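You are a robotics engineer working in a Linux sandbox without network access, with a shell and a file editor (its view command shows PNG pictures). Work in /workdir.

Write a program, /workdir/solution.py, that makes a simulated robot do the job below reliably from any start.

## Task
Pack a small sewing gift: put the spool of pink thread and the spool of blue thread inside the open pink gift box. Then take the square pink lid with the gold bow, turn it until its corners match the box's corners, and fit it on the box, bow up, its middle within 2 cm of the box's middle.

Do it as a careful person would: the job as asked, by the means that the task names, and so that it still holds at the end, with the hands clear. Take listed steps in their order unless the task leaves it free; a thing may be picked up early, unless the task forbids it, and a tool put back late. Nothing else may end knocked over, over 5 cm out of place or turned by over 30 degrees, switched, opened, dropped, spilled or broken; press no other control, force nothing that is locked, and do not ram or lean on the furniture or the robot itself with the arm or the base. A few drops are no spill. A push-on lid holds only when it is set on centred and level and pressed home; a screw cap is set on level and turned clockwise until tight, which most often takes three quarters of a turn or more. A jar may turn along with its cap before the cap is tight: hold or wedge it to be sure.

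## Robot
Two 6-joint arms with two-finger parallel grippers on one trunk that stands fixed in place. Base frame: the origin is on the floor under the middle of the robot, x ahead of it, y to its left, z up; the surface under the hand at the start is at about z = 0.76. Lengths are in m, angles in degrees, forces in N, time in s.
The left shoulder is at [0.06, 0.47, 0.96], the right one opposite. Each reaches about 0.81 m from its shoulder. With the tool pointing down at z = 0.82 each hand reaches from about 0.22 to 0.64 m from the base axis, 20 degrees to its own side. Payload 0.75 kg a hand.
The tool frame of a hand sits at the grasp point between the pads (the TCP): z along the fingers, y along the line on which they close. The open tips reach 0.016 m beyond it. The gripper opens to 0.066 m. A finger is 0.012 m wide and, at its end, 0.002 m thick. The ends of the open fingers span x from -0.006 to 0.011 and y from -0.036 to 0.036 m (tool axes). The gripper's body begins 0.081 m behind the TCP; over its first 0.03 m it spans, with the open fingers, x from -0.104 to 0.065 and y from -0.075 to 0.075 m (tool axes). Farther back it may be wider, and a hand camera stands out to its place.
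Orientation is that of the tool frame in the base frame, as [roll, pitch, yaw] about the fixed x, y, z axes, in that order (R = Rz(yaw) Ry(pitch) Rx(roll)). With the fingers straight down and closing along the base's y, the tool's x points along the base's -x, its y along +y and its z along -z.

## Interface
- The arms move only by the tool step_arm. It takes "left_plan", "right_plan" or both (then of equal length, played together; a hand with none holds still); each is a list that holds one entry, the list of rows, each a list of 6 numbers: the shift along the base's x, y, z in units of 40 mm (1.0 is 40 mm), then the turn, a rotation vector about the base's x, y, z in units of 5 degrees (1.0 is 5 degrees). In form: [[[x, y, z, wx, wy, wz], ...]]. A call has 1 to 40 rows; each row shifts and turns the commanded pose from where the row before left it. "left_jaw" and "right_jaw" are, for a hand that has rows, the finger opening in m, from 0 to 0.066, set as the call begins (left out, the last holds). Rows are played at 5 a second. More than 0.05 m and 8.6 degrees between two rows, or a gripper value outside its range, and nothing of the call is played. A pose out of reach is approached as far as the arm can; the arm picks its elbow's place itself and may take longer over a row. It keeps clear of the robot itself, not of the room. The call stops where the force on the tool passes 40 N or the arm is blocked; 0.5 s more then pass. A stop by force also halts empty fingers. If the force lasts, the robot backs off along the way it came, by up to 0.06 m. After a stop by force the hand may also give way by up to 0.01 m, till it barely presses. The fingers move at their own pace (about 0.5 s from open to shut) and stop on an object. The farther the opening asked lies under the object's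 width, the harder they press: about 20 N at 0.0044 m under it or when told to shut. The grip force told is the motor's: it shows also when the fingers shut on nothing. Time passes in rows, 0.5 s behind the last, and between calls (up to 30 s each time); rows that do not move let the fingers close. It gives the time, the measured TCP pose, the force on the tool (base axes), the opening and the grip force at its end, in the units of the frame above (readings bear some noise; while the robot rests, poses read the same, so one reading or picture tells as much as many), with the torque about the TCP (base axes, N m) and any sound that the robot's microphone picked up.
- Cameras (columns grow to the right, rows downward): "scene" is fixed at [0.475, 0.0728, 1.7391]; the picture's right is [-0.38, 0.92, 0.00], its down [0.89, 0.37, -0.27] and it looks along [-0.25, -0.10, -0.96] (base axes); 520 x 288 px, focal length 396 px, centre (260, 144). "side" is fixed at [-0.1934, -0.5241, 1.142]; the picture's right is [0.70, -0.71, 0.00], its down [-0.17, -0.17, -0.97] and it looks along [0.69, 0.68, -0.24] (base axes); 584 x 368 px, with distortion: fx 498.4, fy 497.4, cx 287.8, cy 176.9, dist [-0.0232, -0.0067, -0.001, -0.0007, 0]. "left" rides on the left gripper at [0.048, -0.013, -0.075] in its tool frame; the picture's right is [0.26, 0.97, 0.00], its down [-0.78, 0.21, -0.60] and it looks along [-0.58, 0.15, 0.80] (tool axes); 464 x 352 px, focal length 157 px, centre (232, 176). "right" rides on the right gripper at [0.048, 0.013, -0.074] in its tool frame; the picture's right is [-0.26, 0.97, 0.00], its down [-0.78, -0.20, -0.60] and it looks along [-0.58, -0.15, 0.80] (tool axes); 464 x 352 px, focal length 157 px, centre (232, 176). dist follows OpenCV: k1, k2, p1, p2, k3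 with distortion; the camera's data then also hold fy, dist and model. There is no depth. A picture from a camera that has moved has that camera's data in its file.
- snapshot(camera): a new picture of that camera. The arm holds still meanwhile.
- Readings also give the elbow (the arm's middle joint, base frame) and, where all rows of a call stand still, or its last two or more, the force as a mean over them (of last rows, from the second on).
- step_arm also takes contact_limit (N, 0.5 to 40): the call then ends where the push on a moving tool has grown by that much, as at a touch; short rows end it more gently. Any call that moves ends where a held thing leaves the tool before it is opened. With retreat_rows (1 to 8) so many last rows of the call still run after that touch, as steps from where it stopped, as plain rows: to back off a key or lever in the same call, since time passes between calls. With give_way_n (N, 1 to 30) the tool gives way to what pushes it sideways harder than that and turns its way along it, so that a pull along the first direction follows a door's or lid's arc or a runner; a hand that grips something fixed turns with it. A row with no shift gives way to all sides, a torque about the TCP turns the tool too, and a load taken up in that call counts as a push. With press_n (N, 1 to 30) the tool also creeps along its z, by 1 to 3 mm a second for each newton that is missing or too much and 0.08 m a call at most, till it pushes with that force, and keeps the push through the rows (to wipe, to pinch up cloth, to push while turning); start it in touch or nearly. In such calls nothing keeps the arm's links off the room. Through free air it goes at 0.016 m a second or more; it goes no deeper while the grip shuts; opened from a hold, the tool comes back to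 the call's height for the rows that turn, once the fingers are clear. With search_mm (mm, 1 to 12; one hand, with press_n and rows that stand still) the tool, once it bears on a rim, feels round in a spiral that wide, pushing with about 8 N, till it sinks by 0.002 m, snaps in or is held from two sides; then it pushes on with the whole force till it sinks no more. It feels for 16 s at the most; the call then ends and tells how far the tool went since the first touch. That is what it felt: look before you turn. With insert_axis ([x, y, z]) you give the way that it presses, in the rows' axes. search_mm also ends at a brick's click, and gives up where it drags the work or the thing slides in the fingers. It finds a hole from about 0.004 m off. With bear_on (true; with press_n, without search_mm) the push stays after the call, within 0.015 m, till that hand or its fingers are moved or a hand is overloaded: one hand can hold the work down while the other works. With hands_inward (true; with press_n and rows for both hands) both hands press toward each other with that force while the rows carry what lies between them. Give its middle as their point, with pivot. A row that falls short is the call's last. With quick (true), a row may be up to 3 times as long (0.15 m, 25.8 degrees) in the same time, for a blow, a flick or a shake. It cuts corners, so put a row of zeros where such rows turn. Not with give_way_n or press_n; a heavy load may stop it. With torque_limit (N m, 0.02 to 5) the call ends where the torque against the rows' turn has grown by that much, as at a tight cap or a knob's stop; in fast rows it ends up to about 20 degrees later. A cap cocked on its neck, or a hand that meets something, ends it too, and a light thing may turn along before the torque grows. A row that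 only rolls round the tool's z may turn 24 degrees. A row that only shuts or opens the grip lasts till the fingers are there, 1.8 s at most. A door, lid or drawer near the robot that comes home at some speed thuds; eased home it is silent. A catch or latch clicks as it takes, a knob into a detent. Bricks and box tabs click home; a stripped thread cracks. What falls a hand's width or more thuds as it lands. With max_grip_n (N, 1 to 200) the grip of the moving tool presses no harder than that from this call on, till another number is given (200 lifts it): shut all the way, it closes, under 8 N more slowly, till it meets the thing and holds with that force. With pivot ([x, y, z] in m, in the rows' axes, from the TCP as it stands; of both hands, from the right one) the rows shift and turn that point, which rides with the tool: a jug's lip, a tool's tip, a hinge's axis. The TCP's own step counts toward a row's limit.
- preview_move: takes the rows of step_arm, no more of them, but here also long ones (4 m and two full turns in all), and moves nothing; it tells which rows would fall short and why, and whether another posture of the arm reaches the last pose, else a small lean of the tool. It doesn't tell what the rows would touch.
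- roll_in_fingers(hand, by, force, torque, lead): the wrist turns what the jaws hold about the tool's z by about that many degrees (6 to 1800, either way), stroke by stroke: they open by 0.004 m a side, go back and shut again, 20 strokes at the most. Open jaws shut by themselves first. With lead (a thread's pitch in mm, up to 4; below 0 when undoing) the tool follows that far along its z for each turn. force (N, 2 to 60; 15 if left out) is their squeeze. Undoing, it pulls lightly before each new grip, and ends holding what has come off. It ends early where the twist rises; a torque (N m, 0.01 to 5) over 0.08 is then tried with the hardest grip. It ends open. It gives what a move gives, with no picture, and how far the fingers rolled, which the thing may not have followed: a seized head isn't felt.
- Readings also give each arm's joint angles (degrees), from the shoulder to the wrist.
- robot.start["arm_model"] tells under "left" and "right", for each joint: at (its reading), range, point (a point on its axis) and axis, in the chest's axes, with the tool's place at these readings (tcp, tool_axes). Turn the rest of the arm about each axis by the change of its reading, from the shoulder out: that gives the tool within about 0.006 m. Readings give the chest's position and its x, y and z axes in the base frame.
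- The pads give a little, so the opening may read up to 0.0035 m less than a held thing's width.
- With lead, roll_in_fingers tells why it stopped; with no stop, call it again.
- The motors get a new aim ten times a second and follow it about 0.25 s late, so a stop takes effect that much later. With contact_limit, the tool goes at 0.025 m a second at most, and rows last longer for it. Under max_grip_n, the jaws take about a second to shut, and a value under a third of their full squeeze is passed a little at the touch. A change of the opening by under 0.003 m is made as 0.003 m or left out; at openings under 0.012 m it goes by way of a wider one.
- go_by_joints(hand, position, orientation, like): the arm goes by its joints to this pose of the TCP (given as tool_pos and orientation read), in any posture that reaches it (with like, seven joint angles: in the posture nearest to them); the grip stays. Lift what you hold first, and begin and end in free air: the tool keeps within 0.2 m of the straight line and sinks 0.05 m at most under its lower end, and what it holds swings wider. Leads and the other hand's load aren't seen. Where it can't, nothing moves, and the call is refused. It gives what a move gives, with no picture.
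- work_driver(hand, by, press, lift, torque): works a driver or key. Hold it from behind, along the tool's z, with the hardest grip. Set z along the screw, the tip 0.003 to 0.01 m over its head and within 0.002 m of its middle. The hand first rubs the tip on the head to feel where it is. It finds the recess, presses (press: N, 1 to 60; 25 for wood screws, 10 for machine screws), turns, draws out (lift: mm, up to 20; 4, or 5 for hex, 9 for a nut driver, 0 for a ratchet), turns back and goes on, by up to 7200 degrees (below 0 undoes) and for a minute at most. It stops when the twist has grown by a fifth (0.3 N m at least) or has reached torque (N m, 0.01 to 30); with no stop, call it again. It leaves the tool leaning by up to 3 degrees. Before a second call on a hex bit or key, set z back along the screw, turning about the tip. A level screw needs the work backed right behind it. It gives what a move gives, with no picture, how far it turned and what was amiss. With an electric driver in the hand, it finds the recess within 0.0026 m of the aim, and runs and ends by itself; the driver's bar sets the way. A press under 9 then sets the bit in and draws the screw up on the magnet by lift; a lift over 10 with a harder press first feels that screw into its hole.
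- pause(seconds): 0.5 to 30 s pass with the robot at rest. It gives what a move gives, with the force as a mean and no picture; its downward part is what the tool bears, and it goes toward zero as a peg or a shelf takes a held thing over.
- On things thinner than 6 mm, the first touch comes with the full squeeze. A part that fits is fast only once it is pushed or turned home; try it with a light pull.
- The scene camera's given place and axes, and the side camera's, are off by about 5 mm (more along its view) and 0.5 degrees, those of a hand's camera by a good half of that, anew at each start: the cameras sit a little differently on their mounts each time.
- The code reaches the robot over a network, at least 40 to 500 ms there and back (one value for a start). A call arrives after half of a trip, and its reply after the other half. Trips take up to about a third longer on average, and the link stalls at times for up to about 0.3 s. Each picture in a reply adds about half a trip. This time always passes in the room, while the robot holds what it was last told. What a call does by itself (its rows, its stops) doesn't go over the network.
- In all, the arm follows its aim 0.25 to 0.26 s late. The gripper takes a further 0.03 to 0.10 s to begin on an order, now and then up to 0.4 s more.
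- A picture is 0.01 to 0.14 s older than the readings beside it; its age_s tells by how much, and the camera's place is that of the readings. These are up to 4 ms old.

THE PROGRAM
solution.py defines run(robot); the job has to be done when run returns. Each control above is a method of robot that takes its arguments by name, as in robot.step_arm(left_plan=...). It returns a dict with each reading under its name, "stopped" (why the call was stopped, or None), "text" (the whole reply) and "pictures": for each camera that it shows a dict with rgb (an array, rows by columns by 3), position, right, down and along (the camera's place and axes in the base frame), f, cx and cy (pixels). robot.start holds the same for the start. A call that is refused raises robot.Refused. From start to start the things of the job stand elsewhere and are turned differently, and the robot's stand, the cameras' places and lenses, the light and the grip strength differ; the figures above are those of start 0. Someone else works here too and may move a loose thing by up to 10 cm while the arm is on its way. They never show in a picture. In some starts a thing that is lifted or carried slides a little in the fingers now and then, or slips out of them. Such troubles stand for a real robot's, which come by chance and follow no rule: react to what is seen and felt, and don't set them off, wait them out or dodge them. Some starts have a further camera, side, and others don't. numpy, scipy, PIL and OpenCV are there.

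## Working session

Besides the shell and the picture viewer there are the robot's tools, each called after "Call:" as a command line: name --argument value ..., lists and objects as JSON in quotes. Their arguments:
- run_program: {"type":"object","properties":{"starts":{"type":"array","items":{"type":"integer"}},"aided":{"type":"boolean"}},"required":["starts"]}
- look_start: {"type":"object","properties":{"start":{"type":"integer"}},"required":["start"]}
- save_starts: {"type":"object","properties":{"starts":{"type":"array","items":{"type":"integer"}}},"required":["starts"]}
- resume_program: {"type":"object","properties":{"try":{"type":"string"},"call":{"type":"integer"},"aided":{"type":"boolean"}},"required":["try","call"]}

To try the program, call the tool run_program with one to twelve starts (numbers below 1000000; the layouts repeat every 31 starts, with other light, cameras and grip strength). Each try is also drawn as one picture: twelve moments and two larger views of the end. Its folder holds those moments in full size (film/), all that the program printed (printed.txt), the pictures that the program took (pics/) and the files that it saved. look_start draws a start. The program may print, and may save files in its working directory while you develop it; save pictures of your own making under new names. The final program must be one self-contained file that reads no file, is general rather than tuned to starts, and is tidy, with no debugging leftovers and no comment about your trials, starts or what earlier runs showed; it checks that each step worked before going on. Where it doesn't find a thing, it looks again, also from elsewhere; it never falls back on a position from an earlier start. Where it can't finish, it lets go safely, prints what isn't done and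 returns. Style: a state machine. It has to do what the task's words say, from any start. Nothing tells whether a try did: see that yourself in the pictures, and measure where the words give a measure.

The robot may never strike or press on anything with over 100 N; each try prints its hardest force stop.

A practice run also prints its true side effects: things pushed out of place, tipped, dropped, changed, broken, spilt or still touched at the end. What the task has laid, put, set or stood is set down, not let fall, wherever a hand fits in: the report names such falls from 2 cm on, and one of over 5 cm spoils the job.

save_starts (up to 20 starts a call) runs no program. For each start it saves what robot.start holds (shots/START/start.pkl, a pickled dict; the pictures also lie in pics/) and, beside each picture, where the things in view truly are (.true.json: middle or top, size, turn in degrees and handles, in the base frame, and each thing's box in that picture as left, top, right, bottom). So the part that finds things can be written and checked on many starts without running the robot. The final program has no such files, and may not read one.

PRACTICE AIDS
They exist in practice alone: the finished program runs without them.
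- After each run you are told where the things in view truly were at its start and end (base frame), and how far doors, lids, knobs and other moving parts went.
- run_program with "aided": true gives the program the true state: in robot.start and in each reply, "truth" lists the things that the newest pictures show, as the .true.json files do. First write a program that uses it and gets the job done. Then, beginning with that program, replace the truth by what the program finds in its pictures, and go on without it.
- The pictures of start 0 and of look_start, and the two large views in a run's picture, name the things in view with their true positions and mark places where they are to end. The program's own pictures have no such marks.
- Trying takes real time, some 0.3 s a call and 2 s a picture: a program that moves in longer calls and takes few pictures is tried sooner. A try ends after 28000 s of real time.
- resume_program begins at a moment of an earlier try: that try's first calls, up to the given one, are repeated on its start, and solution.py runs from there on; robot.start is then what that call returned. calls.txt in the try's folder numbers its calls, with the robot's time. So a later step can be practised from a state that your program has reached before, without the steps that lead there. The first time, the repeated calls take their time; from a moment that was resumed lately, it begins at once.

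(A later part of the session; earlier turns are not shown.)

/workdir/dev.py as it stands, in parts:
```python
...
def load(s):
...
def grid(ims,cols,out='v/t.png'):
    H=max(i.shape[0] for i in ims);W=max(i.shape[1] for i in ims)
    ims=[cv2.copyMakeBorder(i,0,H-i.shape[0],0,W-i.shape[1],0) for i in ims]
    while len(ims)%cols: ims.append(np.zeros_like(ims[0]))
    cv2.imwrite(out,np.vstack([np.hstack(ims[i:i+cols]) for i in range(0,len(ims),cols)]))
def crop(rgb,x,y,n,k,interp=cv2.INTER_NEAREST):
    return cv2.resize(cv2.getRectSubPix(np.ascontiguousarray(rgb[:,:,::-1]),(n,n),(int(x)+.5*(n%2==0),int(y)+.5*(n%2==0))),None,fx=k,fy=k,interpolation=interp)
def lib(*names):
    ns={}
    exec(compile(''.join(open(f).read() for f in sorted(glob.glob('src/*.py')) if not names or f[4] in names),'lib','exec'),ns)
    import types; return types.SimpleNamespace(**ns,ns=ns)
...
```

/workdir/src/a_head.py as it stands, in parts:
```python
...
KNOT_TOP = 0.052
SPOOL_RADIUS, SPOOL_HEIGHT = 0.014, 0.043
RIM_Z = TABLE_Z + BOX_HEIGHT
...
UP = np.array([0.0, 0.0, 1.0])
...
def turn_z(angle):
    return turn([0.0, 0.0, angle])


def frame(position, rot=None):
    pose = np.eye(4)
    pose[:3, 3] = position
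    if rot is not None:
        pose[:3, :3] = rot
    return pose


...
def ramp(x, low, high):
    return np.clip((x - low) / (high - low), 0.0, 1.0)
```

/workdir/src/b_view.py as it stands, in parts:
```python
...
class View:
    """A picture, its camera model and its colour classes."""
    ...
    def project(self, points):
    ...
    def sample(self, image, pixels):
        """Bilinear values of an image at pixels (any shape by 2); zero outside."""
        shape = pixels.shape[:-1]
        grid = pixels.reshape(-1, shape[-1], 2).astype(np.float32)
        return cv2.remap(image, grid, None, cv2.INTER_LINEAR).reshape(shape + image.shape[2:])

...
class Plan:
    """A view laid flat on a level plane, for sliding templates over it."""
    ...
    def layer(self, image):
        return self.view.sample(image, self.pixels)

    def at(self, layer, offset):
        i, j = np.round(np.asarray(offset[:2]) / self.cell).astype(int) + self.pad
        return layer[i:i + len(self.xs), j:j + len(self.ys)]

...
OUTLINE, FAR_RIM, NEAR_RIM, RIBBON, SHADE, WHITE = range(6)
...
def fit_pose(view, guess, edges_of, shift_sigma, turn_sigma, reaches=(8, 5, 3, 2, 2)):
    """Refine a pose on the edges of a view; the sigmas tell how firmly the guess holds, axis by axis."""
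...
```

```bash
cd /workdir && cat exp.py dev.py tile.py mosaic.py t1.py
```

```text
import pickle
def around(p,r): return ((p[0,3]-r,p[0,3]+r),(p[1,3]-r,p[1,3]+r))
def run(robot):
    np.set_printoptions(precision=1,suppress=True,linewidth=200)
    L,R=Arm(robot,'left'),Arm(robot,'right'); r=math.radians; LOG=[]; out=open('notes.txt','w')
    def P(*a): print(*a,file=out,flush=True)
    def truth():
        rep=robot.pause(seconds=0.5); return {t['name']:(t['centre'],t['yaw'],t['tilt']) for t in rep['truth'] if t['name'] in('box lid','gift box') and 'centre' in t}
    L.move(frame([0.26,0.52,1.05],tool_rotation(0))); R.move(frame([0.26,-0.52,1.05],tool_rotation(0)))
    v=View(robot.snapshot(camera='scene')['pictures']['scene'])
    box=fit_on_table(v,search_box(v,WORK_AREA)[1],box_edges).pose; lid=fit_on_table(v,search_lid(v,WORK_AREA)[1],lid_edges).pose
    def see(a,exp,se,ed,tag):
        v=a.look(); f=max((fit_pose(v,g,ed,.03,[6,6,10],(14,10,6,4,3,2,2)) for g in(se(v,around(exp,.12))[1],exp)),key=lambda f:f.count)
        p=a.anchor(v,f.pose,exp); P(tag,f'{f.support:.2f}',f.count,p[:3,3]*1000,np.degrees([tilt_of(p),yaw_of(p)]),'off',np.degrees(a.offsets),'mount',(a.mount-a.given_mount)[:3,3]*1000)
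        LOG.append((tag,v.rgb.astype('u1'),v.pose,a.pose,a.opening,p)); return p
    def az(a,p): d=p[:3,3]-a.links.shoulder; return math.atan2(d[1],d[0])
    h=az(R,box); R.move(frame([box[0,3]-.1*math.cos(h),box[1,3]-.1*math.sin(h),1.0],tool_rotation(h,r(15)))); box=see(R,box,search_box,box_edges,'box')
    R.move(frame([box[0,3],box[1,3]-.17,.99],tool_rotation(r(90),r(45)))); box=see(R,box,search_box,box_edges,'obs')
    h=yaw_of(lid); h=az(L,lid)+wrap(h-az(L,lid),math.pi)
    L.move(frame([*lid[:2,3],.95],tool_rotation(h))); lid=see(L,lid,search_lid,lid_edges,'lid')
    def grasp(lid,up):
        hh=h+wrap(yaw_of(lid)-h,math.pi); return frame(apply(lid,[0,0,LID_HEIGHT+.004+up]),tool_rotation(hh))@frame([-.0034,0,-.016])
    g=grasp(lid,.04); L.move(g); L.settle(g); lid=see(L,lid,search_lid,lid_edges,'lid')
    g=grasp(lid,.008); L.move(g,speed=.06); L.settle(g); g=grasp(lid,0); L.move(g,speed=.04); L.settle(g,height=.002)
    L.grip(0.0); P('grip',L.opening,L.force,truth())
    held=inverse(L.pose)@lid
    L.move(shifted(L.pose,[0,0,.13]),speed=.1); v=L.look(); f=fit_pose(v,L.pose@held,lid_edges,.01,5); P('held',f.support,f.count,difference(f.pose,L.pose@held)*[1e3,1e3,1e3,57,57,57],L.opening,truth())
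    LOG.append(('held',v.rgb.astype('u1'),v.pose,L.pose,L.opening,f.pose)); held=inverse(L.pose)@f.pose
    want=az(L,box)+r(30)-yaw_of(inverse(held)@frame([0,0,0],tool_rotation(0).T))
    yaw=want+wrap(yaw_of(box)-want,math.pi/2)
    def over(dz): return box@frame([0,0,BOX_HEIGHT+dz],turn_z(wrap(yaw-yaw_of(box)+math.pi/4,math.pi/2)*0+round((yaw-yaw_of(box))/(math.pi/2))*math.pi/2))
    g=over(.03)@inverse(held); P('reach',L.reaches(g),np.degrees(L.joints_for(g))); L.move(g,speed=.12); L.settle(g)
    for dz in(.03,.015,.008,.008,.004,-.006,-.016,-.029,None):
        v=R.look(); guess=L.pose@held
        f=fit_pose(v,guess,lid_edges,.01,3,(10,6,4,3,2,2)); rel=inverse(over(0))@f.pose
        P('rel',f'{f.support:.2f}',f.count,rel[:3,3]*1000,np.degrees(rotvec_of(rel[:3,:3])),'vs left',difference(f.pose,guess)*[1e3,1e3,1e3,57,57,57],L.force,L.stopped,truth())
        LOG.append(('over',v.rgb.astype('u1'),v.pose,R.pose,R.opening,f.pose,box))
        if dz is None: break
        if dz>0: shift=difference(guess,f.pose)
        g=advanced(over(dz),shift)@inverse(held); L.move(g,speed=.03)
        if dz>0: L.settle(g,.001,.002)
    L.grip(.05); L.move(shifted(L.pose,[0,0,.06])); v=R.look(); P('end',truth()); LOG.append(('over',v.rgb.astype('u1'),v.pose,R.pose,R.opening,f.pose,box))
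    robot.snapshot(camera='side')
    pickle.dump(LOG,open('log.pkl','wb'))
import pickle,json,glob,numpy as np,cv2
np.set_printoptions(precision=2,suppress=True,linewidth=200)
def load(s):
    d=pickle.load(open(f'shots/{s}/start.pkl','rb')); th={}
    for f in glob.glob(f'shots/{s}/pics/*.true.json'):
        for t in json.load(open(f))['things']:
            if 'centre' in t and t['name'] in ('box lid','gift box','thread spool'): th[(t['name'],tuple(t['centre']))]=t
    T={'spools':[t for t in th.values() if t['name']=='thread spool']}
    for t in th.values():
        if t['name']!='thread spool': T[t['name'].split()[-1]]=t
    return d,T
def grid(ims,cols,out='v/t.png'):
    H=max(i.shape[0] for i in ims);W=max(i.shape[1] for i in ims)
    ims=[cv2.copyMakeBorder(i,0,H-i.shape[0],0,W-i.shape[1],0) for i in ims]
    while len(ims)%cols: ims.append(np.zeros_like(ims[0]))
    cv2.imwrite(out,np.vstack([np.hstack(ims[i:i+cols]) for i in range(0,len(ims),cols)]))
def crop(rgb,x,y,n,k,interp=cv2.INTER_NEAREST):
    return cv2.resize(cv2.getRectSubPix(np.ascontiguousarray(rgb[:,:,::-1]),(n,n),(int(x)+.5*(n%2==0),int(y)+.5*(n%2==0))),None,fx=k,fy=k,interpolation=interp)
def lib(*names):
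    ns={}
    exec(compile(''.join(open(f).read() for f in sorted(glob.glob('src/*.py')) if not names or f[4] in names),'lib','exec'),ns)
    import types; return types.SimpleNamespace(**ns,ns=ns)
def tpose(S,t): return S.frame([t['centre'][0],t['centre'][1],t['foot_top_z'][0]],S.turn_z(np.radians(t['yaw'])))
def draw(S,view,items,k=2):
    im=cv2.resize((view.rgb*(0.6+0.4*view.free[...,None])).astype('u1')[:,:,::-1],None,fx=k,fy=k,interpolation=cv2.INTER_CUBIC)
    for pose,ed in items:
        pts,px,nm,kd=S.edge_points(view,pose,ed); off,w,ins=S.find_edges(view,px,nm,kd,2)
        for p,o,ww in zip(px,off,w): cv2.circle(im,tuple(((p+.5)*k-.5).round().astype(int)),1,(0,255,0) if ww>.3 and abs(o)<.8 else (0,0,255),-1)
    return im
import sys,cv2,numpy as np
out,cols,sc=sys.argv[1],int(sys.argv[2]),float(sys.argv[3])
ims=[]
for f in sys.argv[4:]:
    im=cv2.imread(f); im=cv2.resize(im,None,fx=sc,fy=sc,interpolation=cv2.INTER_CUBIC if sc>1 else cv2.INTER_AREA)
    cv2.putText(im,f.split('/')[-1][:-4],(5,15),0,0.5,(0,255,255),1); ims.append(im)
H=max(i.shape[0] for i in ims);W=max(i.shape[1] for i in ims)
ims=[cv2.copyMakeBorder(i,0,H-i.shape[0],0,W-i.shape[1],0) for i in ims]
while len(ims)%cols: ims.append(np.zeros_like(ims[0]))
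cv2.imwrite(out,np.vstack([np.hstack(ims[i:i+cols]) for i in range(0,len(ims),cols)]))
import pickle, sys, numpy as np, cv2
cam=sys.argv[1]; ss=list(map(int,sys.argv[3:])); cols=int(sys.argv[2])
ims=[]
for s in ss:
    d=pickle.load(open(f'shots/{s}/start.pkl','rb'))
    im=d['pictures'][cam]['rgb'][:,:,::-1].copy()
    cv2.putText(im,str(s),(5,20),0,0.7,(0,255,255),2)
    ims.append(im)
while len(ims)%cols: ims.append(np.zeros_like(ims[0]))
cv2.imwrite('v/m.png',np.vstack([np.hstack(ims[i:i+cols]) for i in range(0,len(ims),cols)]))
from dev import *
import time
S=lib('a','b')
for s in range(40):
    d,T=load(s); v=S.View(d['pictures']['scene']); out=f'{s:2d}'; t0=time.time()
    for name,se,ed,per in (('box',S.search_box,S.box_edges,90),('lid',S.search_lid,S.lid_edges,180)):
        sc,p=se(v,S.WORK_AREA); f=S.fit_on_table(v,p,ed); t=tpose(S,T[name])
        out+=f" | {name} {sc:.2f} sup {f.support:.2f} n{f.count:3d} err {((f.pose-t)[:2,3]*1000).round(0)} {np.degrees(S.wrap(S.yaw_of(f.pose)-S.yaw_of(t),np.radians(per))):.1f}"
    print(out,f'{time.time()-t0:.1f}s')
```

View /workdir/start0/pics/000_scene.png

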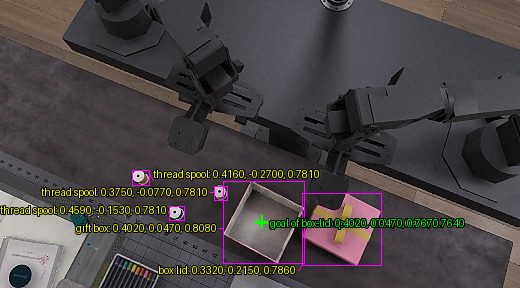

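```bash
cd /workdir && ls runs runs/007_start9 runs/007_start9/pics && cat runs/007_start9/notes.txt | cut -c1-260 && python3 -c "
from dev import *
for s in range(31):
    d,T=load(s)
    print(s,'box',np.round(T['box']['centre'][:2],3),round(T['box']['yaw']),'lid',np.round(T['lid']['centre'][:2],3),round(T['lid']['yaw']),'sp',[ (np.round(t['centre'][:2],3).tolist(), t.get('colour') or t.get('color')) for t in T['spools']])
print(T['spools'][0]); print(T['box']); print(T['lid'])
"
```

```text
runs:
003_start0
004_start0
004_start1
004_start2
005_start3
005_start6
005_start9
006_start3
007_start0
007_start9

runs/007_start9:
calls.txt
film
film.png
log.pkl
notes.txt
pics
printed.txt
solution.py

runs/007_start9/pics:
000_left.json
000_left.png
000_right.json
000_right.png
000_scene.json
000_scene.png
000_side.json
000_side.png
004_scene.json
004_scene.png
006_right.json
006_right.png
009_right.json
009_right.png
011_left.json
011_left.png
015_left.json
015_left.png
024_left.json
024_left.png
029_right.json
029_right.png
034_right.json
034_right.png
038_right.json
038_right.png
042_right.json
042_right.png
048_right.json
048_right.png
056_right.json
056_right.png
059_right.json
059_right.png
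063_right.json
063_right.png
066_right.json
066_right.png
071_right.json
071_right.png
073_side.json
073_side.png
box 0.92 108 [340.3  35.  760.1] [ 0.3 54.7] off [ 0.2  0.3 -0.2 -1.2  1.8 -0.8] mount [ 3.6  0.6 -4.7]
obs 0.83 117 [340.8  34.5 759.3] [ 0.8 55.5] off [ 0.2  0.   0.3 -1.7  1.3 -0.6] mount [ 3.6  0.5 -4.6]
lid 0.95 140 [313.3 246.  760.3] [ 0.3 73.7] off [ 0.6 -0.   0.2 -1.1  3.2  1.7] mount [0. 0. 0.]
lid 0.82 131 [312.9 246.4 760.3] [ 0.1 73.8] off [ 0.6  0.1  0.1 -1.2  3.2  1.9] mount [ 1.9  0.2 -0.5]
grip 0.0169 [-2.5  2.6  3.6] {'box lid': ([0.323, 0.248, 0.786], 67.0, 0), 'gift box': ([0.347, 0.038, 0.808], -35.0, 0)}
held 0.68 85 [-0.9  1.8 -0.1 -0.3  0.1 -6.9] 0.0169 {'box lid': ([0.325, 0.246, 0.917], 68.0, 1), 'gift box': ([0.347, 0.038, 0.808], -35.0, 0)}
reach True [-57.5  48.5  46.5   0.9  82.5 -31. ]
rel 0.70 70 [-5.   0.5 28.2] [-0.3 -0.5 -0.4] vs left [ 2.8 -3.7 -1.7  0.2  0.2 -0.7] [-14.8  21.6  -5.6] None {'box lid': ([0.352, 0.033, 0.912], 146.0, 1), 'gift box': ([0.347, 0.038, 0.808], -35.0, 0)}
rel 0.79 78 [-0.7  0.1 29.4] [0.2 0.3 0.4] vs left [ 3.  -4.5 -1.7 -0.1  0.4 -0.5] [ 4.8 -5.   2.6] None {'box lid': ([0.348, 0.037, 0.912], 146.0, 1), 'gift box': ([0.347, 0.038, 0.808], -35.0, 0)}
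rel 0.70 71 [-0.4 -0.3 16.1] [-0.1  0.1 -0.2] vs left [ 2.9 -4.1 -1.9  0.1  0.2 -0.5] [-6.5 10.5 -7.8] None {'box lid': ([0.348, 0.036, 0.9], 146.0, 1), 'gift box': ([0.347, 0.038, 0.808], -35.0, 0)}
rel 0.50 52 [ 1.1 -1.1  6.2] [-0.1 -0.1 -0.2] vs left [ 2.9 -2.5 -1.9  0.4  0.2 -0.6] [ 1.5 -4.7  5.3] None {'box lid': ([0.347, 0.038, 0.889], 146.0, 1), 'gift box': ([0.347, 0.038, 0.808], -35.0, 0)}
rel 0.49 51 [-0.3  1.2  8.5] [ 0.3  0.2 -0.3] vs left [ 2.8 -2.8 -1.9  0.3  0.2 -0.8] [ 14.9 -23.    0.6] None {'box lid': ([0.347, 0.035, 0.892], 146.0, 0), 'gift box': ([0.347, 0.038, 0.808], -35.0, 0)}
rel 0.47 49 [-1.5 -0.2  4. ] [0.  0.2 0.2] vs left [ 3.2 -3.1 -1.8  0.1  0.1 -0.8] [-10.   15.9  -1.5] None {'box lid': ([0.349, 0.035, 0.887], 146.0, 0), 'gift box': ([0.347, 0.038, 0.808], -35.0, 0)}
rel 0.49 52 [-1.9 -0.1 -1.5] [0.  0.6 0. ] vs left [ 3.2 -2.9 -1.8  0.2  0.  -0.8] [ 3.4 -5.3  8.7] None {'box lid': ([0.348, 0.035, 0.882], 146.0, 0), 'gift box': ([0.347, 0.038, 0.808], -35.0, 0)}
rel 0.49 54 [  4.   -0.3 -11.4] [-0.2 -7.8 -0.5] vs left [-1.6  0.4 -1.1  5.4  7.  -0.9] [ 2.7 -1.5 10.7] None {'box lid': ([0.347, 0.037, 0.872], 145.0, 9), 'gift box': ([0.345, 0.039, 0.811], -35.0, 3)}
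rel 0.49 55 [  3.1   3.2 -15.2] [  0.7 -10.5   0.3] vs left [-4.1 -1.7  1.4  6.5 10.  -0.2] [  7.4 -11.6  23.1] None {'box lid': ([0.348, 0.036, 0.867], 145.0, 12), 'gift box': ([0.343, 0.039, 0.807], -35.0, 0)}
end {'box lid': ([0.348, 0.036, 0.869], 145.0, 12), 'gift box': ([0.343, 0.039, 0.808], -35.0, 0)}
0 box [0.4  0.05] -5 lid [0.33 0.21] -5 sp [([0.375, -0.077], None), ([0.459, -0.153], None), ([0.416, -0.27], None)]
1 box [0.39 0.13] 154 lid [0.37 0.44] 38 sp [([0.346, -0.077], None), ([0.322, -0.154], None), ([0.345, -0.237], None)]
2 box [0.32 0.07] 72 lid [0.33 0.25] -70 sp [([0.452, 0.012], None), ([0.283, -0.063], None), ([0.345, -0.189], None)]
3 box [ 0.42 -0.01] 103 lid [0.4  0.33] 161 sp [([0.333, -0.213], None), ([0.24, -0.083], None), ([0.345, -0.275], None)]
4 box [0.4  0.02] -165 lid [0.41 0.28] -1 sp [([0.46, -0.303], None), ([0.401, -0.133], None), ([0.345, -0.33], None)]
5 box [0.36 0.06] 71 lid [0.29 0.27] 145 sp [([0.455, -0.088], None), ([0.324, -0.13], None), ([0.345, -0.267], None)]
6 box [0.37 0.03] -51 lid [0.28 0.34] -89 sp [([0.406, -0.258], None), ([0.258, -0.233], None), ([0.345, -0.256], None)]
7 box [0.36 0.06] -87 lid [0.35 0.29] 168 sp [([0.397, -0.209], None), ([0.354, -0.136], None), ([0.345, -0.223], None)]
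8 box [ 0.3  -0.06] -105 lid [0.36 0.34] 23 sp [([0.426, -0.303], None), ([0.28, -0.279], None), ([0.345, -0.302], None)]
9 box [0.35 0.04] -35 lid [0.32 0.25] 74 sp [([0.491, -0.064], None), ([0.395, -0.124], None), ([0.395, -0.283], None)]
10 box [ 0.27 -0.04] 94 lid [0.29 0.24] 121 sp [([0.371, -0.231], None), ([0.343, -0.154], None), ([0.345, -0.301], None)]
11 box [0.4  0.03] -138 lid [0.3  0.21] 90 sp [([0.393, -0.31], None), ([0.381, -0.126], None), ([0.345, -0.31], None)]
12 box [0.28 0.09] -161 lid [0.27 0.42] 86 sp [([0.304, -0.056], None), ([0.24, -0.163], None), ([0.345, -0.221], None)]
13 box [ 0.29 -0.05] -96 lid [0.3  0.26] -102 sp [([0.436, -0.157], None), ([0.323, -0.31], None), ([0.345, -0.354], None)]
14 box [0.33 0.09] -112 lid [0.37 0.4 ] -168 sp [([0.409, -0.204], None), ([0.36, -0.15], None), ([0.345, -0.24], None)]
15 box [ 0.4  -0.01] 101 lid [0.35 0.32] 111 sp [([0.426, -0.259], None), ([0.286, -0.283], None), ([0.345, -0.288], None)]
16 box [ 0.41 -0.06] 40 lid [0.35 0.4 ] 20 sp [([0.47, -0.221], None), ([0.333, -0.205], None), ([0.345, -0.28], None)]
17 box [0.27 0.12] 85 lid [0.37 0.39] 56 sp [([0.424, -0.19], None), ([0.36, -0.065], None), ([0.345, -0.184], None)]
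18 box [0.41 0.06] 3 lid [0.32 0.37] 172 sp [([0.474, -0.053], None), ([0.32, -0.151], None), ([0.345, -0.205], None)]
19 box [0.4  0.04] 4 lid [0.28 0.31] -102 sp [([0.448, -0.182], None), ([0.395, -0.222], None), ([0.345, -0.232], None)]
20 box [ 0.41 -0.  ] -75 lid [0.38 0.32] 121 sp [([0.395, -0.327], None), ([0.231, -0.111], None), ([0.345, -0.314], None)]
21 box [0.36 0.12] 55 lid [0.36 0.35] 123 sp [([0.413, -0.08], None), ([0.329, -0.154], None), ([0.384, -0.17], None)]
22 box [0.39 0.05] -165 lid [0.28 0.33] 97 sp [([0.407, -0.103], None), ([0.236, 0.024], None), ([0.345, -0.195], None)]
23 box [0.28 0.09] 13 lid [0.31 0.28] -158 sp [([0.332, -0.174], None), ([0.398, -0.214], None), ([0.345, -0.294], None)]
24 box [0.3  0.11] 134 lid [0.29 0.31] -29 sp [([0.405, -0.135], None), ([0.229, -0.049], None), ([0.345, -0.2], None)]
25 box [0.33 0.06] 168 lid [0.28 0.28] -108 sp [([0.384, -0.134], None), ([0.346, -0.188], None), ([0.345, -0.335], None)]
26 box [0.28 0.01] -107 lid [0.39 0.21] -107 sp [([0.34, -0.127], None), ([0.309, -0.193], None), ([0.345, -0.259], None)]
27 box [0.33 0.11] -80 lid [0.29 0.4 ] 132 sp [([0.28, -0.034], None), ([0.237, -0.032], None), ([0.345, -0.199], None)]
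28 box [ 0.36 -0.04] -79 lid [0.36 0.29] -138 sp [([0.465, -0.193], None), ([0.246, -0.061], None), ([0.345, -0.296], None)]
29 box [0.34 0.  ] 146 lid [0.29 0.27] -137 sp [([0.456, -0.135], None), ([0.374, -0.122], None), ([0.345, -0.277], None)]
30 box [0.37 0.05] 2 lid [0.38 0.28] 72 sp [([0.4, -0.094], None), ([0.252, -0.173], None), ([0.376, -0.27], None)]
{'name': 'thread spool', 'centre': [0.4, -0.094, 0.781], 'size': [0.028, 0.028, 0.043], 'yaw': -70.0, 'tilt': 0, 'foot_top_z': [0.76, 0.803], 'box': [83, 94, 113, 115]}
{'name': 'gift box', 'centre': [0.368, 0.049, 0.808], 'size': [0.131, 0.131, 0.097], 'yaw': 2.0, 'tilt': 0, 'foot_top_z': [0.76, 0.857], 'box': [107, 57, 212, 159]}
{'name': 'box lid', 'centre': [0.377, 0.285, 0.786], 'size': [0.139, 0.139, 0.052], 'yaw': 72.0, 'tilt': 0, 'foot_top_z': [0.76, 0.812], 'box': [239, 89, 326, 171]}
```

```bash
cd /workdir && python3 mosaic.py right 3 0 1 2 7 19 27 && ls runs/005_start3/pics/*.png runs/006_start3/pics/*.png | xargs -n1 basename | tr '\n' ' '
```

```text
000_left.png 000_right.png 000_scene.png 000_side.png 004_scene.png 007_right.png 012_right.png 019_right.png 026_right.png 031_right.png 043_right.png 045_right.png 048_right.png 053_left.png 060_left.png 067_left.png 074_left.png 078_left.png 131_left.png 134_left.png 141_left.png 145_left.png 000_left.png 000_right.png 000_scene.png 000_side.png 
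```

View /workdir/v/m.png

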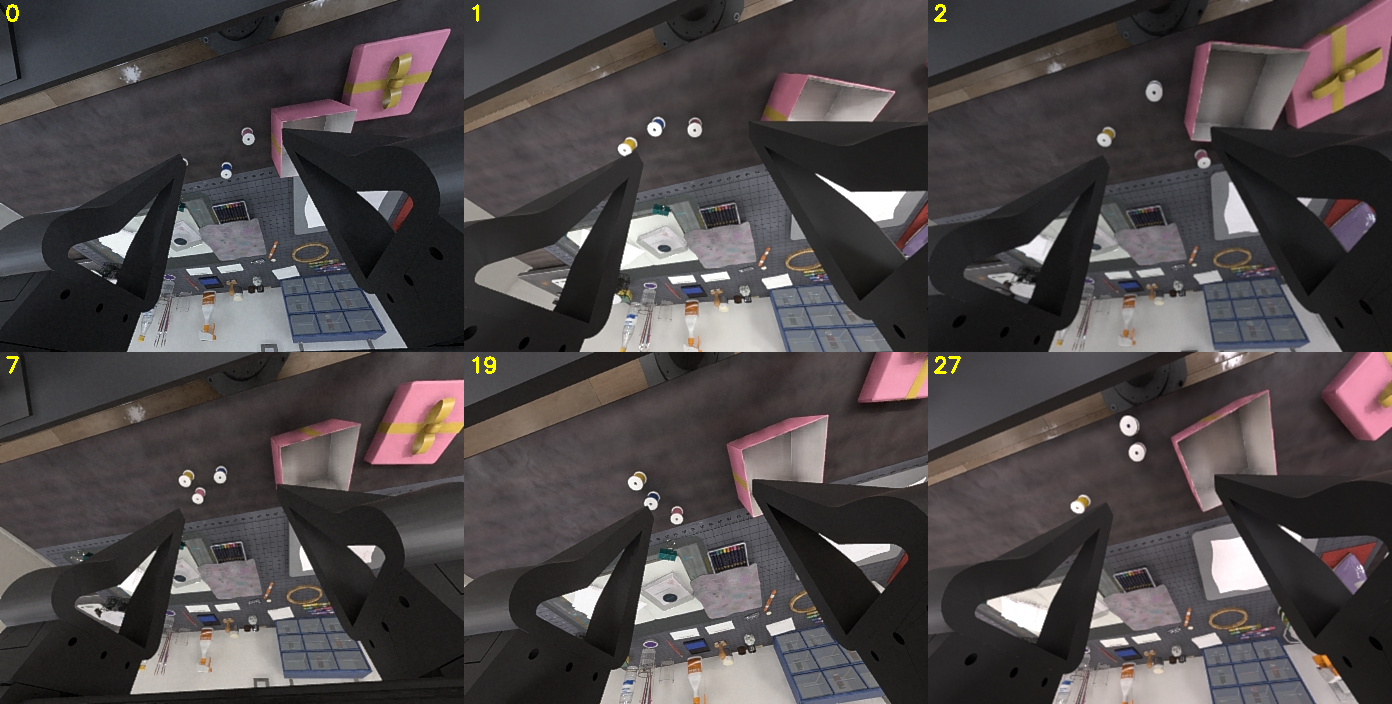

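```bash
cd /workdir && python3 tile.py v/t.png 3 1.0 runs/005_start3/pics/0{07,12,19,26,31,43}_right.png runs/005_start9/pics/0{0,1,2,3,4}*_right.png 2>&1 | tail -1; cat runs/005_start3/solution.py | tail -60 | cut -c1-220
```

```text
    def move(self, *goals, speed=0.18, **options):
        """Go through the goals in straight lines."""
        path, last = [], self.pose
        for goal in goals:
            step = difference(goal, last)
            rows = max(1, math.ceil(5 * max(np.linalg.norm(step[:3]), 0.28 * np.linalg.norm(step[3:])) / speed))
            path += [self.links.solve(advanced(last, step * k / rows)) for k in range(1, rows + 1)]
            last = goal
        return self.follow(path, **options)

    def settle(self, goal, tolerance=0.0015, tries=6):
        """Correct until the reading agrees with the goal; true if it does."""
        target = self.links.solve(goal)
        for _ in range(tries):
            miss = difference(goal, self.pose)
            if np.linalg.norm(miss[:3]) < tolerance and np.linalg.norm(miss[3:]) < 8 * tolerance:
                return True
            if not self.follow([target]):
                return False
        return np.linalg.norm(difference(goal, self.pose)[:3]) < 2 * tolerance

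    def grip(self, opening, **options):
        return self.play([self.command] * 4, jaw=opening, **options)


import pickle
def run(robot):
    np.set_printoptions(precision=1,suppress=True,linewidth=200)
    A={h:Arm(robot,h) for h in('left','right')}
    T={t['name']:t for t in robot.start['truth'] if 'centre' in t}
    b=np.array(T['gift box']['centre']); l=np.array(T['box lid']['centre']); LOG=[]
    def go(a,g,tag,snap=True,n=4):
        if not a.links.reaches(g): print(tag,'unreachable',np.degrees(a.links.solve(g))); return
        a.move(g); e=[difference(a.pose,g)]
        for i in range(n):
            if np.linalg.norm(e[-1][:3])<0.001: break
            a.follow([a.links.solve(g)]); e.append(difference(a.pose,g))
        print(tag,e[0][:3]*1000,np.degrees(e[0][3:]),np.array([np.linalg.norm(x[:3])*1000 for x in e]),np.degrees(e[-1][3:]),a.stopped)
        if snap: LOG.append((tag,a.side,a.pose,a.opening,robot.snapshot(camera=a.side)['pictures'][a.side]))
    L,R=A['left'],A['right']; r=math.radians
    go(L,frame([0.26,0.52,1.05],tool_rotation(0)),'park',False,0)
    go(R,frame([0.26,-0.52,1.05],tool_rotation(0)),'park',False,0)
    LOG.append(('scene','scene',None,None,robot.snapshot(camera='scene')['pictures']['scene']))
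    for a,park in((R,[0.26,-0.52,1.05]),(L,[0.26,0.52,1.05])):
        d=b-a.links.shoulder; az=math.atan2(d[1],d[0]); u=unit([d[0],d[1],0])
        for back,z,dy,lean in [(0.2,1.0,0,20),(0.08,1.0,0,10),(0.08,1.0,60,10),(0.08,1.0,-60,10),(0.05,0.94,0,10)]:
            go(a,frame([*(b-back*u)[:2],z],tool_rotation(az+r(dy),r(lean),az)),f'box {a.side}')
        for k in range(6):
            go(a,shifted(a.pose,np.random.RandomState(k).uniform(-.004,.004,3)),'  small',False,6)
        go(a,shifted(a.pose,[0,0,.05]),'up',False,0)
        if a is R:
            for hd,dist,z,lean in[(90,0.17,0.98,50),(75,0.17,0.96,55),(90,0.14,1.0,40)]:
                go(a,frame([b[0]-dist*math.cos(r(hd)),b[1]-dist*math.sin(r(hd)),z],tool_rotation(r(hd),r(lean))),'obs',True,0)
        else:
            d=l-a.links.shoulder; az=math.atan2(d[1],d[0])
            go(a,frame([l[0],l[1],1.0],tool_rotation(az)),'up',False,0)
            for z,dy in[(0.93,0),(0.93,70),(0.93,-70),(0.88,0)]: go(a,frame([l[0],l[1],z],tool_rotation(az+r(dy))),'lid')
            go(a,frame([l[0],l[1],1.0],tool_rotation(az)),'up',False,0)
        go(a,frame(park,tool_rotation(0)),'park',False,0)
    pickle.dump((T,LOG),open('log.pkl','wb'))
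```

View /workdir/v/t.png

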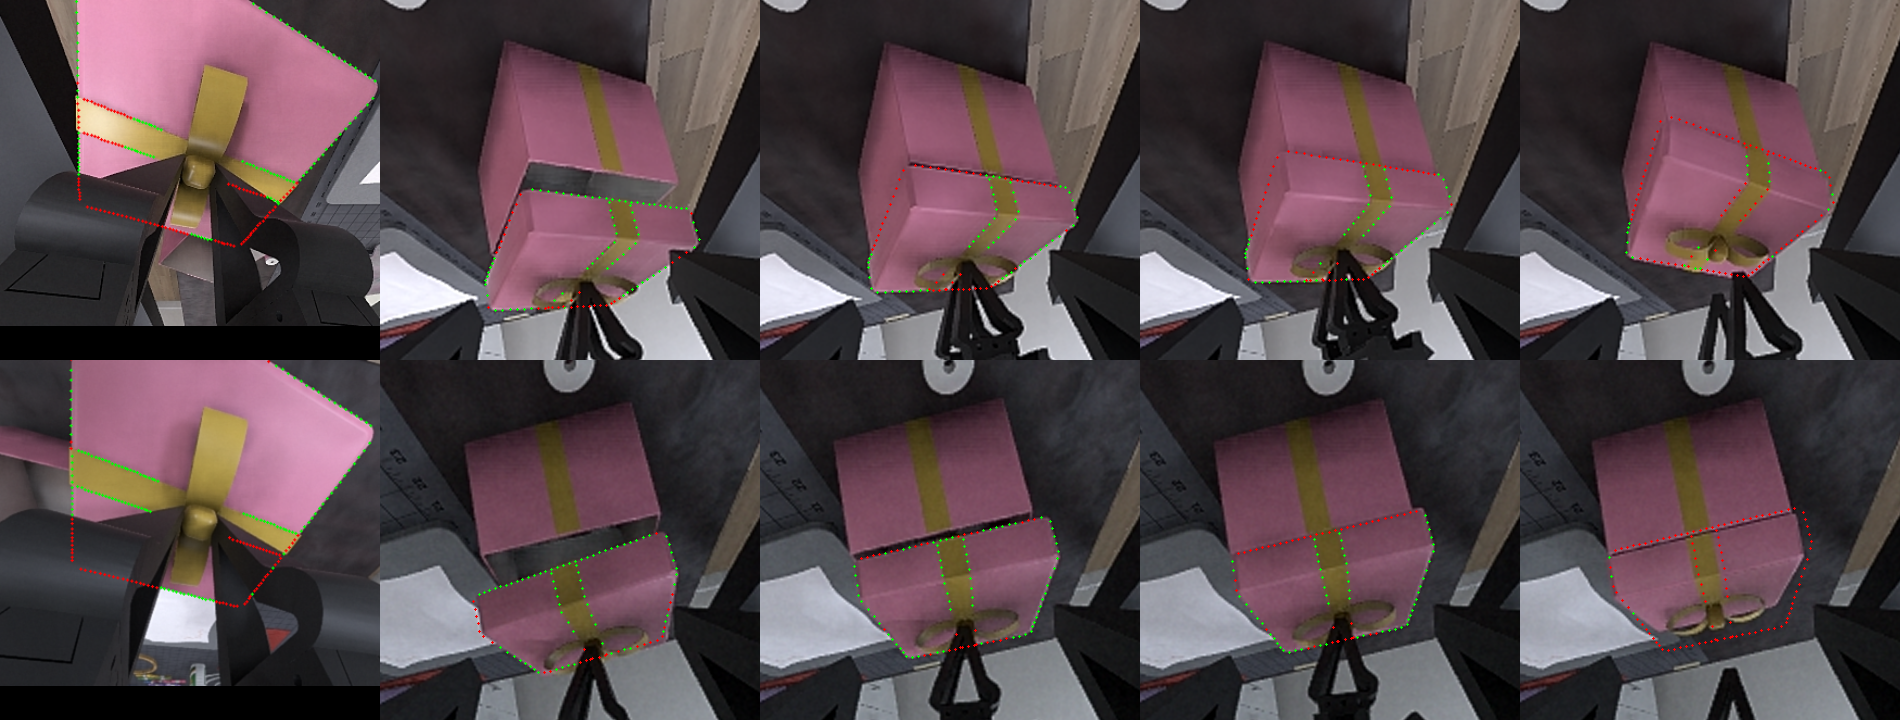

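```bash
cd /workdir && python3 tile.py v/t.png 3 1.2 runs/005_start3/pics/0{07,12,19,26,31,43}_right.png
```

```text
(no output)
```

View /workdir/v/t.png

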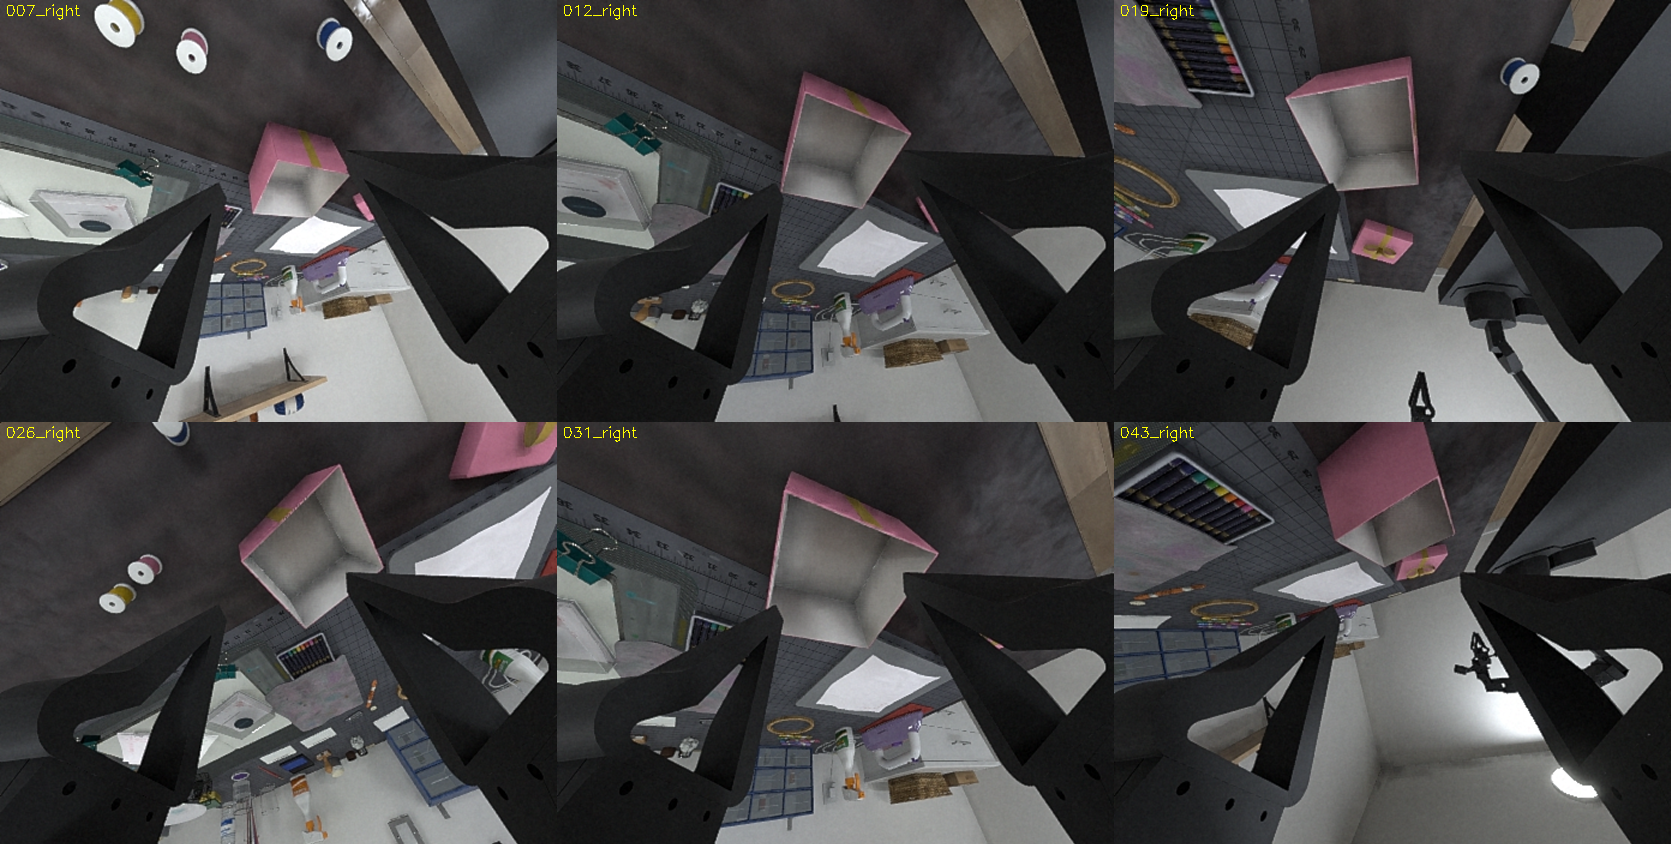

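```bash
cd /workdir && python3 - <<'E'
from dev import *
im=cv2.imread('runs/005_start3/pics/007_right.png')[:,:,::-1]
ims=[crop(im,x,y,56,8) for x,y in((100,22),(160,42),(280,33))]
im=cv2.imread('runs/005_start3/pics/019_right.png')[:,:,::-1]; ims.append(crop(im,338,63,56,8))
grid(ims,4)
im=cv2.imread('runs/005_start3/pics/007_right.png')[:,:,::-1]
print(im[22:60:2,160]); print(im[14:34:2,277])
E
```

```text
[[ 40  40  39]
 [201 203 207]
 [163 145 155]
 [129  83 101]
 [134  84 104]
 [131  91 103]
 [187 181 185]
 [237 243 245]
 [233 240 241]
 [229 235 235]
 [233 239 238]
 [245 249 251]
 [ 87  80  83]
 [ 50  35  41]
 [127 124 127]
 [232 237 237]
 [225 233 231]
 [218 226 224]
 [217 223 222]]
[[ 64  66  67]
 [192 196 203]
 [ 44  56  84]
 [ 31  52  95]
 [ 31  55 101]
 [ 29  48  87]
 [ 98 105 125]
 [202 205 210]
 [218 222 223]
 [218 225 222]]
```

View /workdir/v/t.png

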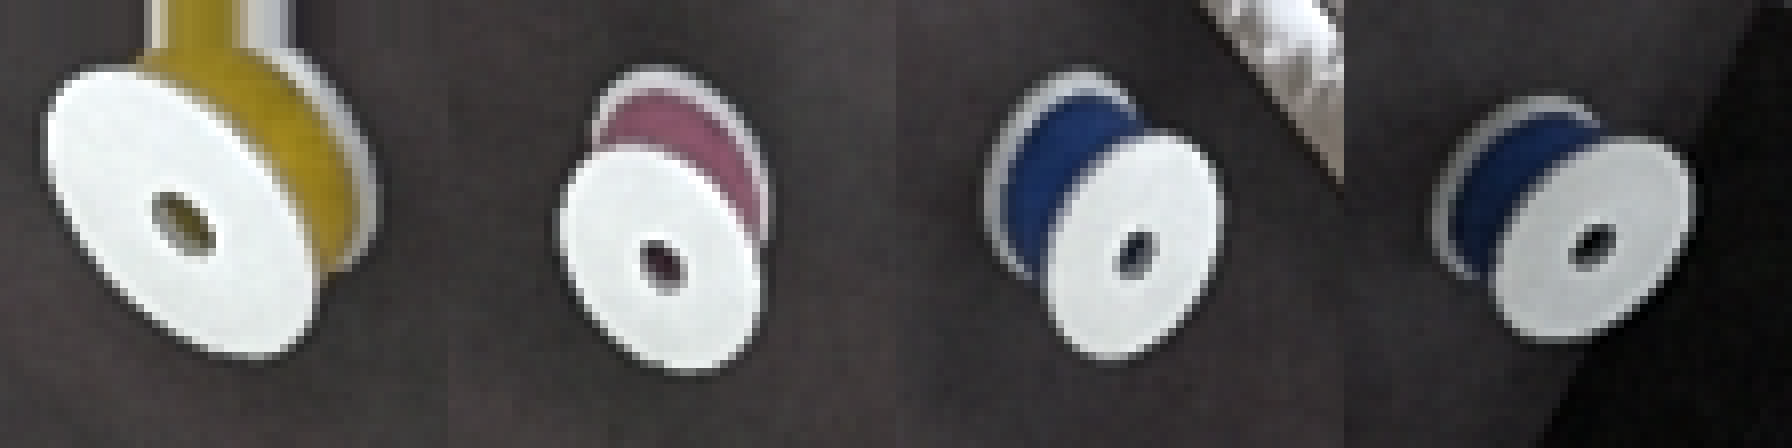

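```bash
cd /workdir && cat > src/bb_spools.py <<'E'


# ---------------------------------------------------------------- spools

RING = np.array([turn_z(k * math.pi / 8)[:, 0] for k in range(16)])


class Spool:
    """A spool at the point of its support under its middle; a lying one has its axis along x."""

    def __init__(self, pose, colour, lying=False):
        self.pose, self.colour, self.lying = pose, colour, lying

    @property
    def place(self):
        return self.pose[:3, 3]


def flange_edges(eye, focal):
    edges = []
    for outward in RING:
        point = outward * SPOOL_RADIUS + UP * (SPOOL_HEIGHT - FLANGE * (outward @ eye > SPOOL_RADIUS))
        along = 0.0013 * np.cross(UP, outward)
        edges.append((point - along, point + along, outward, WHITE, 0.0))
    return edges


def thread_colour(view, foot):
    """Colour of a standing spool's thread, or None where the flange hides it."""
    sight = view.eye - foot
    facing = math.atan2(sight[1], sight[0])
    points = np.array([turn_z(facing + angle) @ [THREAD_RADIUS, 0, z]
                       for angle in np.linspace(-0.8, 0.8, 7) for z in np.linspace(0.007, 0.031, 9)])
    at_top = points + (sight - points) * (SPOOL_HEIGHT - points[:, 2:]) / (sight[2] - points[:, 2:])
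    pixels = view.project(foot + points)
    seen = (np.linalg.norm(at_top[:, :2], axis=1) > SPOOL_RADIUS + 0.0015) & (view.sample(view.free, pixels) > 0.99)
    if seen.sum() < 7:
        return None
    shares = {name: view.sample(getattr(view, name), pixels)[seen].mean() for name in ("pink", "blue", "gold")}
    best, second = sorted(shares, key=shares.get, reverse=True)[:2]
    return best if shares[best] > 0.3 and shares[second] < 0.4 * shares[best] else None


def standing_spools(view, area, base_z):
    """Standing spools, told by the white flange and its dark bore; the clearest first."""
    plan = Plan(view, area, base_z + SPOOL_HEIGHT, 0.0015, 0.03)
    white, free = plan.layer(view.white), plan.layer(view.free) > 0.99
    tops = np.array([plan.at(white, 0.009 * outward) for outward in RING])
    besides = np.array([plan.at(white, 0.0175 * outward) for outward in RING])
    rims = np.array([plan.at(free, 0.0175 * outward) for outward in RING])
    level = np.median(tops, axis=0)
    score = (np.mean(ramp(tops - besides, 0.03, 0.25) * ramp(tops - level, -0.4, -0.15) * rims, axis=0)
             * ramp(level - plan.at(white, (0, 0)), 0.05, 0.3) * ramp(level, 4.2, 4.6))
    spools = []
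    while score.max() > 0.5 and len(spools) < 8:
        i, j = np.unravel_index(score.argmax(), score.shape)
        score[max(i - 14, 0):i + 15, max(j - 14, 0):j + 15] = 0
        fit = fit_pose(view, frame([plan.xs[i], plan.ys[j], base_z]), flange_edges, [0.004, 0.004, 1e-4], 0.01, (3, 2))
        if fit.support > 0.35:
            spools.append(Spool(fit.pose, thread_colour(view, fit.pose[:3, 3])))
    return spools


def lying_spool(view, area, base_z, colour):
    """A spool of this colour on its side: a patch of thread between two white flanges; or None."""
    plan = Plan(view, area, base_z + SPOOL_RADIUS + 0.003, 0.002, 0.04)
    thread, white = plan.layer(getattr(view, colour) * view.free), plan.layer(view.white)
    brightest = cv2.dilate(white, np.ones((4, 4)))

    def score_at(rot):
        def mean(layer, xs, ys):
            return np.mean([plan.at(layer, rot @ [x, y, 0]) for x in xs for y in ys], axis=0)
        body = mean(thread, (-0.012, -0.006, 0, 0.006, 0.012), (-0.007, 0, 0.007))
        spill = mean(thread, (-0.012, 0, 0.012), (-0.016, 0.016)) + mean(thread, (-0.023, 0.023), (-0.007, 0, 0.007))
        ends = [np.mean([ramp(plan.at(brightest, rot @ [x, y, 0]) - plan.at(white, (0, 0)), 0.15, 0.5)
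                         for y in (-0.009, 0, 0.009)], axis=0) for x in (-0.02, 0.02)]
        return (body - spill) * np.minimum(*ends)

    score, pose = plan.best(score_at, np.radians(np.arange(0, 180, 7.5)))
    pose[2, 3] = base_z
    return Spool(pose, colour, lying=True) if score > 0.5 else None
E
sed -i 's/^SPOOL_RADIUS, SPOOL_HEIGHT = 0.014, 0.043/SPOOL_RADIUS, SPOOL_HEIGHT, THREAD_RADIUS, FLANGE = 0.014, 0.043, 0.0115, 0.002/' src/a_head.py
cat > t4.py <<'E'
from dev import *
import time
S=lib('a','b','c')
for s in range(40):
    d,T=load(s); tr=np.array([t['centre'][:2] for t in T['spools']]); out=f'{s:2d}'
    for cam in('scene','right'):
        v=S.View(d['pictures'][cam]); t0=time.time()
        sp=S.standing_spools(v,S.WORK_AREA,S.TABLE_Z)
        out+=f' | {cam} {time.time()-t0:.1f}s '
        for p in sp:
            e=np.linalg.norm(tr-p.place[:2],axis=1); out+=f'{e.argmin()}:{e.min()*1000:.0f}{(p.colour or "-")[0]} '
        if cam=='right': out+=str([S.lying_spool(v,S.WORK_AREA,S.TABLE_Z,c) is not None for c in('pink','blue')])
    print(out)
E
python3 t4.py
```

```text
 0 | scene 0.7s 0:5- 2:3g 1:4- 0:85-  | right 0.2s 0:10p 1:11b [False, True]
 1 | scene 0.1s 1:6- 0:6p 2:7g  | right 0.2s 1:7b 0:7p 2:8g [False, True]
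 2 | scene 0.1s 1:9b 2:10g 0:7p  | right 0.2s 1:6- 2:9g 0:8p 0:28- [False, False]
 3 | scene 0.5s 1:6- 0:7p 2:7g  | right 0.3s 1:22- 0:21p 2:25g [False, False]
 4 | scene 0.1s 1:8- 0:9p 2:9g  | right 0.2s 2:13g 1:15b 0:26- 1:179- 0:14p [True, True]
 5 | scene 0.1s 1:13- 0:12p  | right 0.2s 1:26- 2:31g 0:37- 2:19- 0:34p [False, True]
 6 | scene 0.6s 1:5- 2:5- 0:5p  | right 0.2s 2:6- 0:0p [False, True]
 7 | scene 0.2s 2:9- 1:10- 0:10- 1:377-  | right 0.3s 2:17g 1:13- 0:18p [False, False]
 8 | scene 0.2s 2:20- 0:20- 1:6-  | right 0.2s 1:18- 2:20g 0:25p 1:128- 0:11- [False, False]
 9 | scene 0.5s 2:7- 1:6- 0:5- 1:208-  | right 0.3s 2:17g 1:10b 0:8p 0:23- 2:35- [False, False]
10 | scene 0.2s 1:4- 2:5- 0:5p 1:141p  | right 0.1s 2:14- 0:14- 1:17b [False, True]
11 | scene 0.2s 2:6- 1:7- 0:7p  | right 0.2s 2:1- 1:7- 0:3p [False, True]
12 | scene 0.6s 1:11b 0:11p 2:11g  | right 0.2s 1:13b 0:10- 2:14g 2:8- [False, False]
13 | scene 0.1s 1:14b 2:15g 0:13p  | right 0.1s 1:14- 2:15g 0:19p [False, True]
14 | scene 0.3s 1:8- 0:8- 2:8- 1:603- 1:565-  | right 0.2s 2:14g 1:10- 0:14p [False, True]
15 | scene 0.6s 1:12- 0:12p 1:665-  | right 0.3s 1:19- 2:18- 0:19- [False, True]
16 | scene 0.2s 1:6- 2:7g 0:7p 0:65- 0:8- 1:71-  | right 0.2s 1:12b 2:13g 0:14p 0:39- [False, True]
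17 | scene 0.1s  | right 0.1s 2:9g 1:11- 0:13p [True, False]
18 | scene 0.5s 1:5- 0:5- 2:5-  | right 0.2s 1:7b 2:8g 0:14p 0:35- 2:286- [False, True]
19 | scene 0.2s 0:28- 1:30- 2:29-  | right 0.2s 2:37g 1:36b 0:35p 0:18- [False, False]
20 | scene 0.1s 1:6- 2:5- 0:5-  | right 0.2s 1:10- 2:27- 2:32- 2:11g [True, True]
21 | scene 0.5s 1:13- 2:13- 0:13-  | right 0.2s 1:12b 2:13g 0:12p 0:8- [False, False]
22 | scene 0.2s 1:8- 0:10p 1:221-  | right 0.2s 2:15g 0:10p [False, False]
23 | scene 0.2s 0:0p 2:1g 1:1b  | right 0.2s 0:15p 2:20g 1:17b [False, True]
24 | scene 0.8s 1:8- 2:7- 0:8p  | right 0.4s 2:4g 0:5p 1:8b [True, True]
25 | scene 0.1s 1:8- 0:7-  | right 0.2s 2:12g 1:17- 0:20p [False, False]
26 | scene 0.1s 1:12b 0:12p 2:14-  | right 0.2s 1:25- 0:25- 2:29g 2:11- [False, False]
27 | scene 0.6s 1:17- 0:16p  | right 0.3s 1:13- 0:12- 2:21g 2:13- [False, False]
28 | scene 0.2s 1:12- 0:9- 2:179-  | right 0.2s 1:7b 2:7g 0:7p 0:16- [False, True]
29 | scene 0.2s 2:5g 1:6- 0:6p 0:14-  | right 0.2s 2:7g 1:5b 0:8p 0:15- [False, True]
30 | scene 1.5s 1:9b 2:11g 0:10p  | right 0.3s 1:26- 0:23p 2:9- [False, False]
31 | scene 0.2s 2:11- 1:10- 0:10-  | right 0.2s 0:9p 1:12b 2:17g 1:21- 2:17- [False, False]
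32 | scene 0.2s 1:9b 0:8p 2:10g  | right 0.2s 1:16b 0:13p 2:20g [False, False]
33 | scene 1.1s 1:2- 0:2p 2:2g  | right 0.2s 1:4- 2:6g 0:6p 0:28- 2:22- [False, False]
34 | scene 0.2s 1:4- 0:6p 2:7g  | right 0.2s 0:22- 2:23- 0:259- [False, True]
35 | scene 0.2s 2:2- 1:1- 0:0-  | right 0.2s 2:11g 1:11b [False, True]
36 | scene 0.6s 1:9b 2:9g 0:10p  | right 0.3s 1:16- 2:20g 0:24p 0:31- 2:12- [False, True]
37 | scene 0.1s 1:4-  | right 0.1s 1:7b 2:7g 0:9p [False, True]
38 | scene 0.2s 2:6- 1:6- 0:6-  | right 0.2s 1:13- 2:18g 0:18p [False, False]
39 | scene 0.5s 2:10- 1:10- 0:17- 2:15-  | right 0.3s 2:15- 0:17- [False, True]
```

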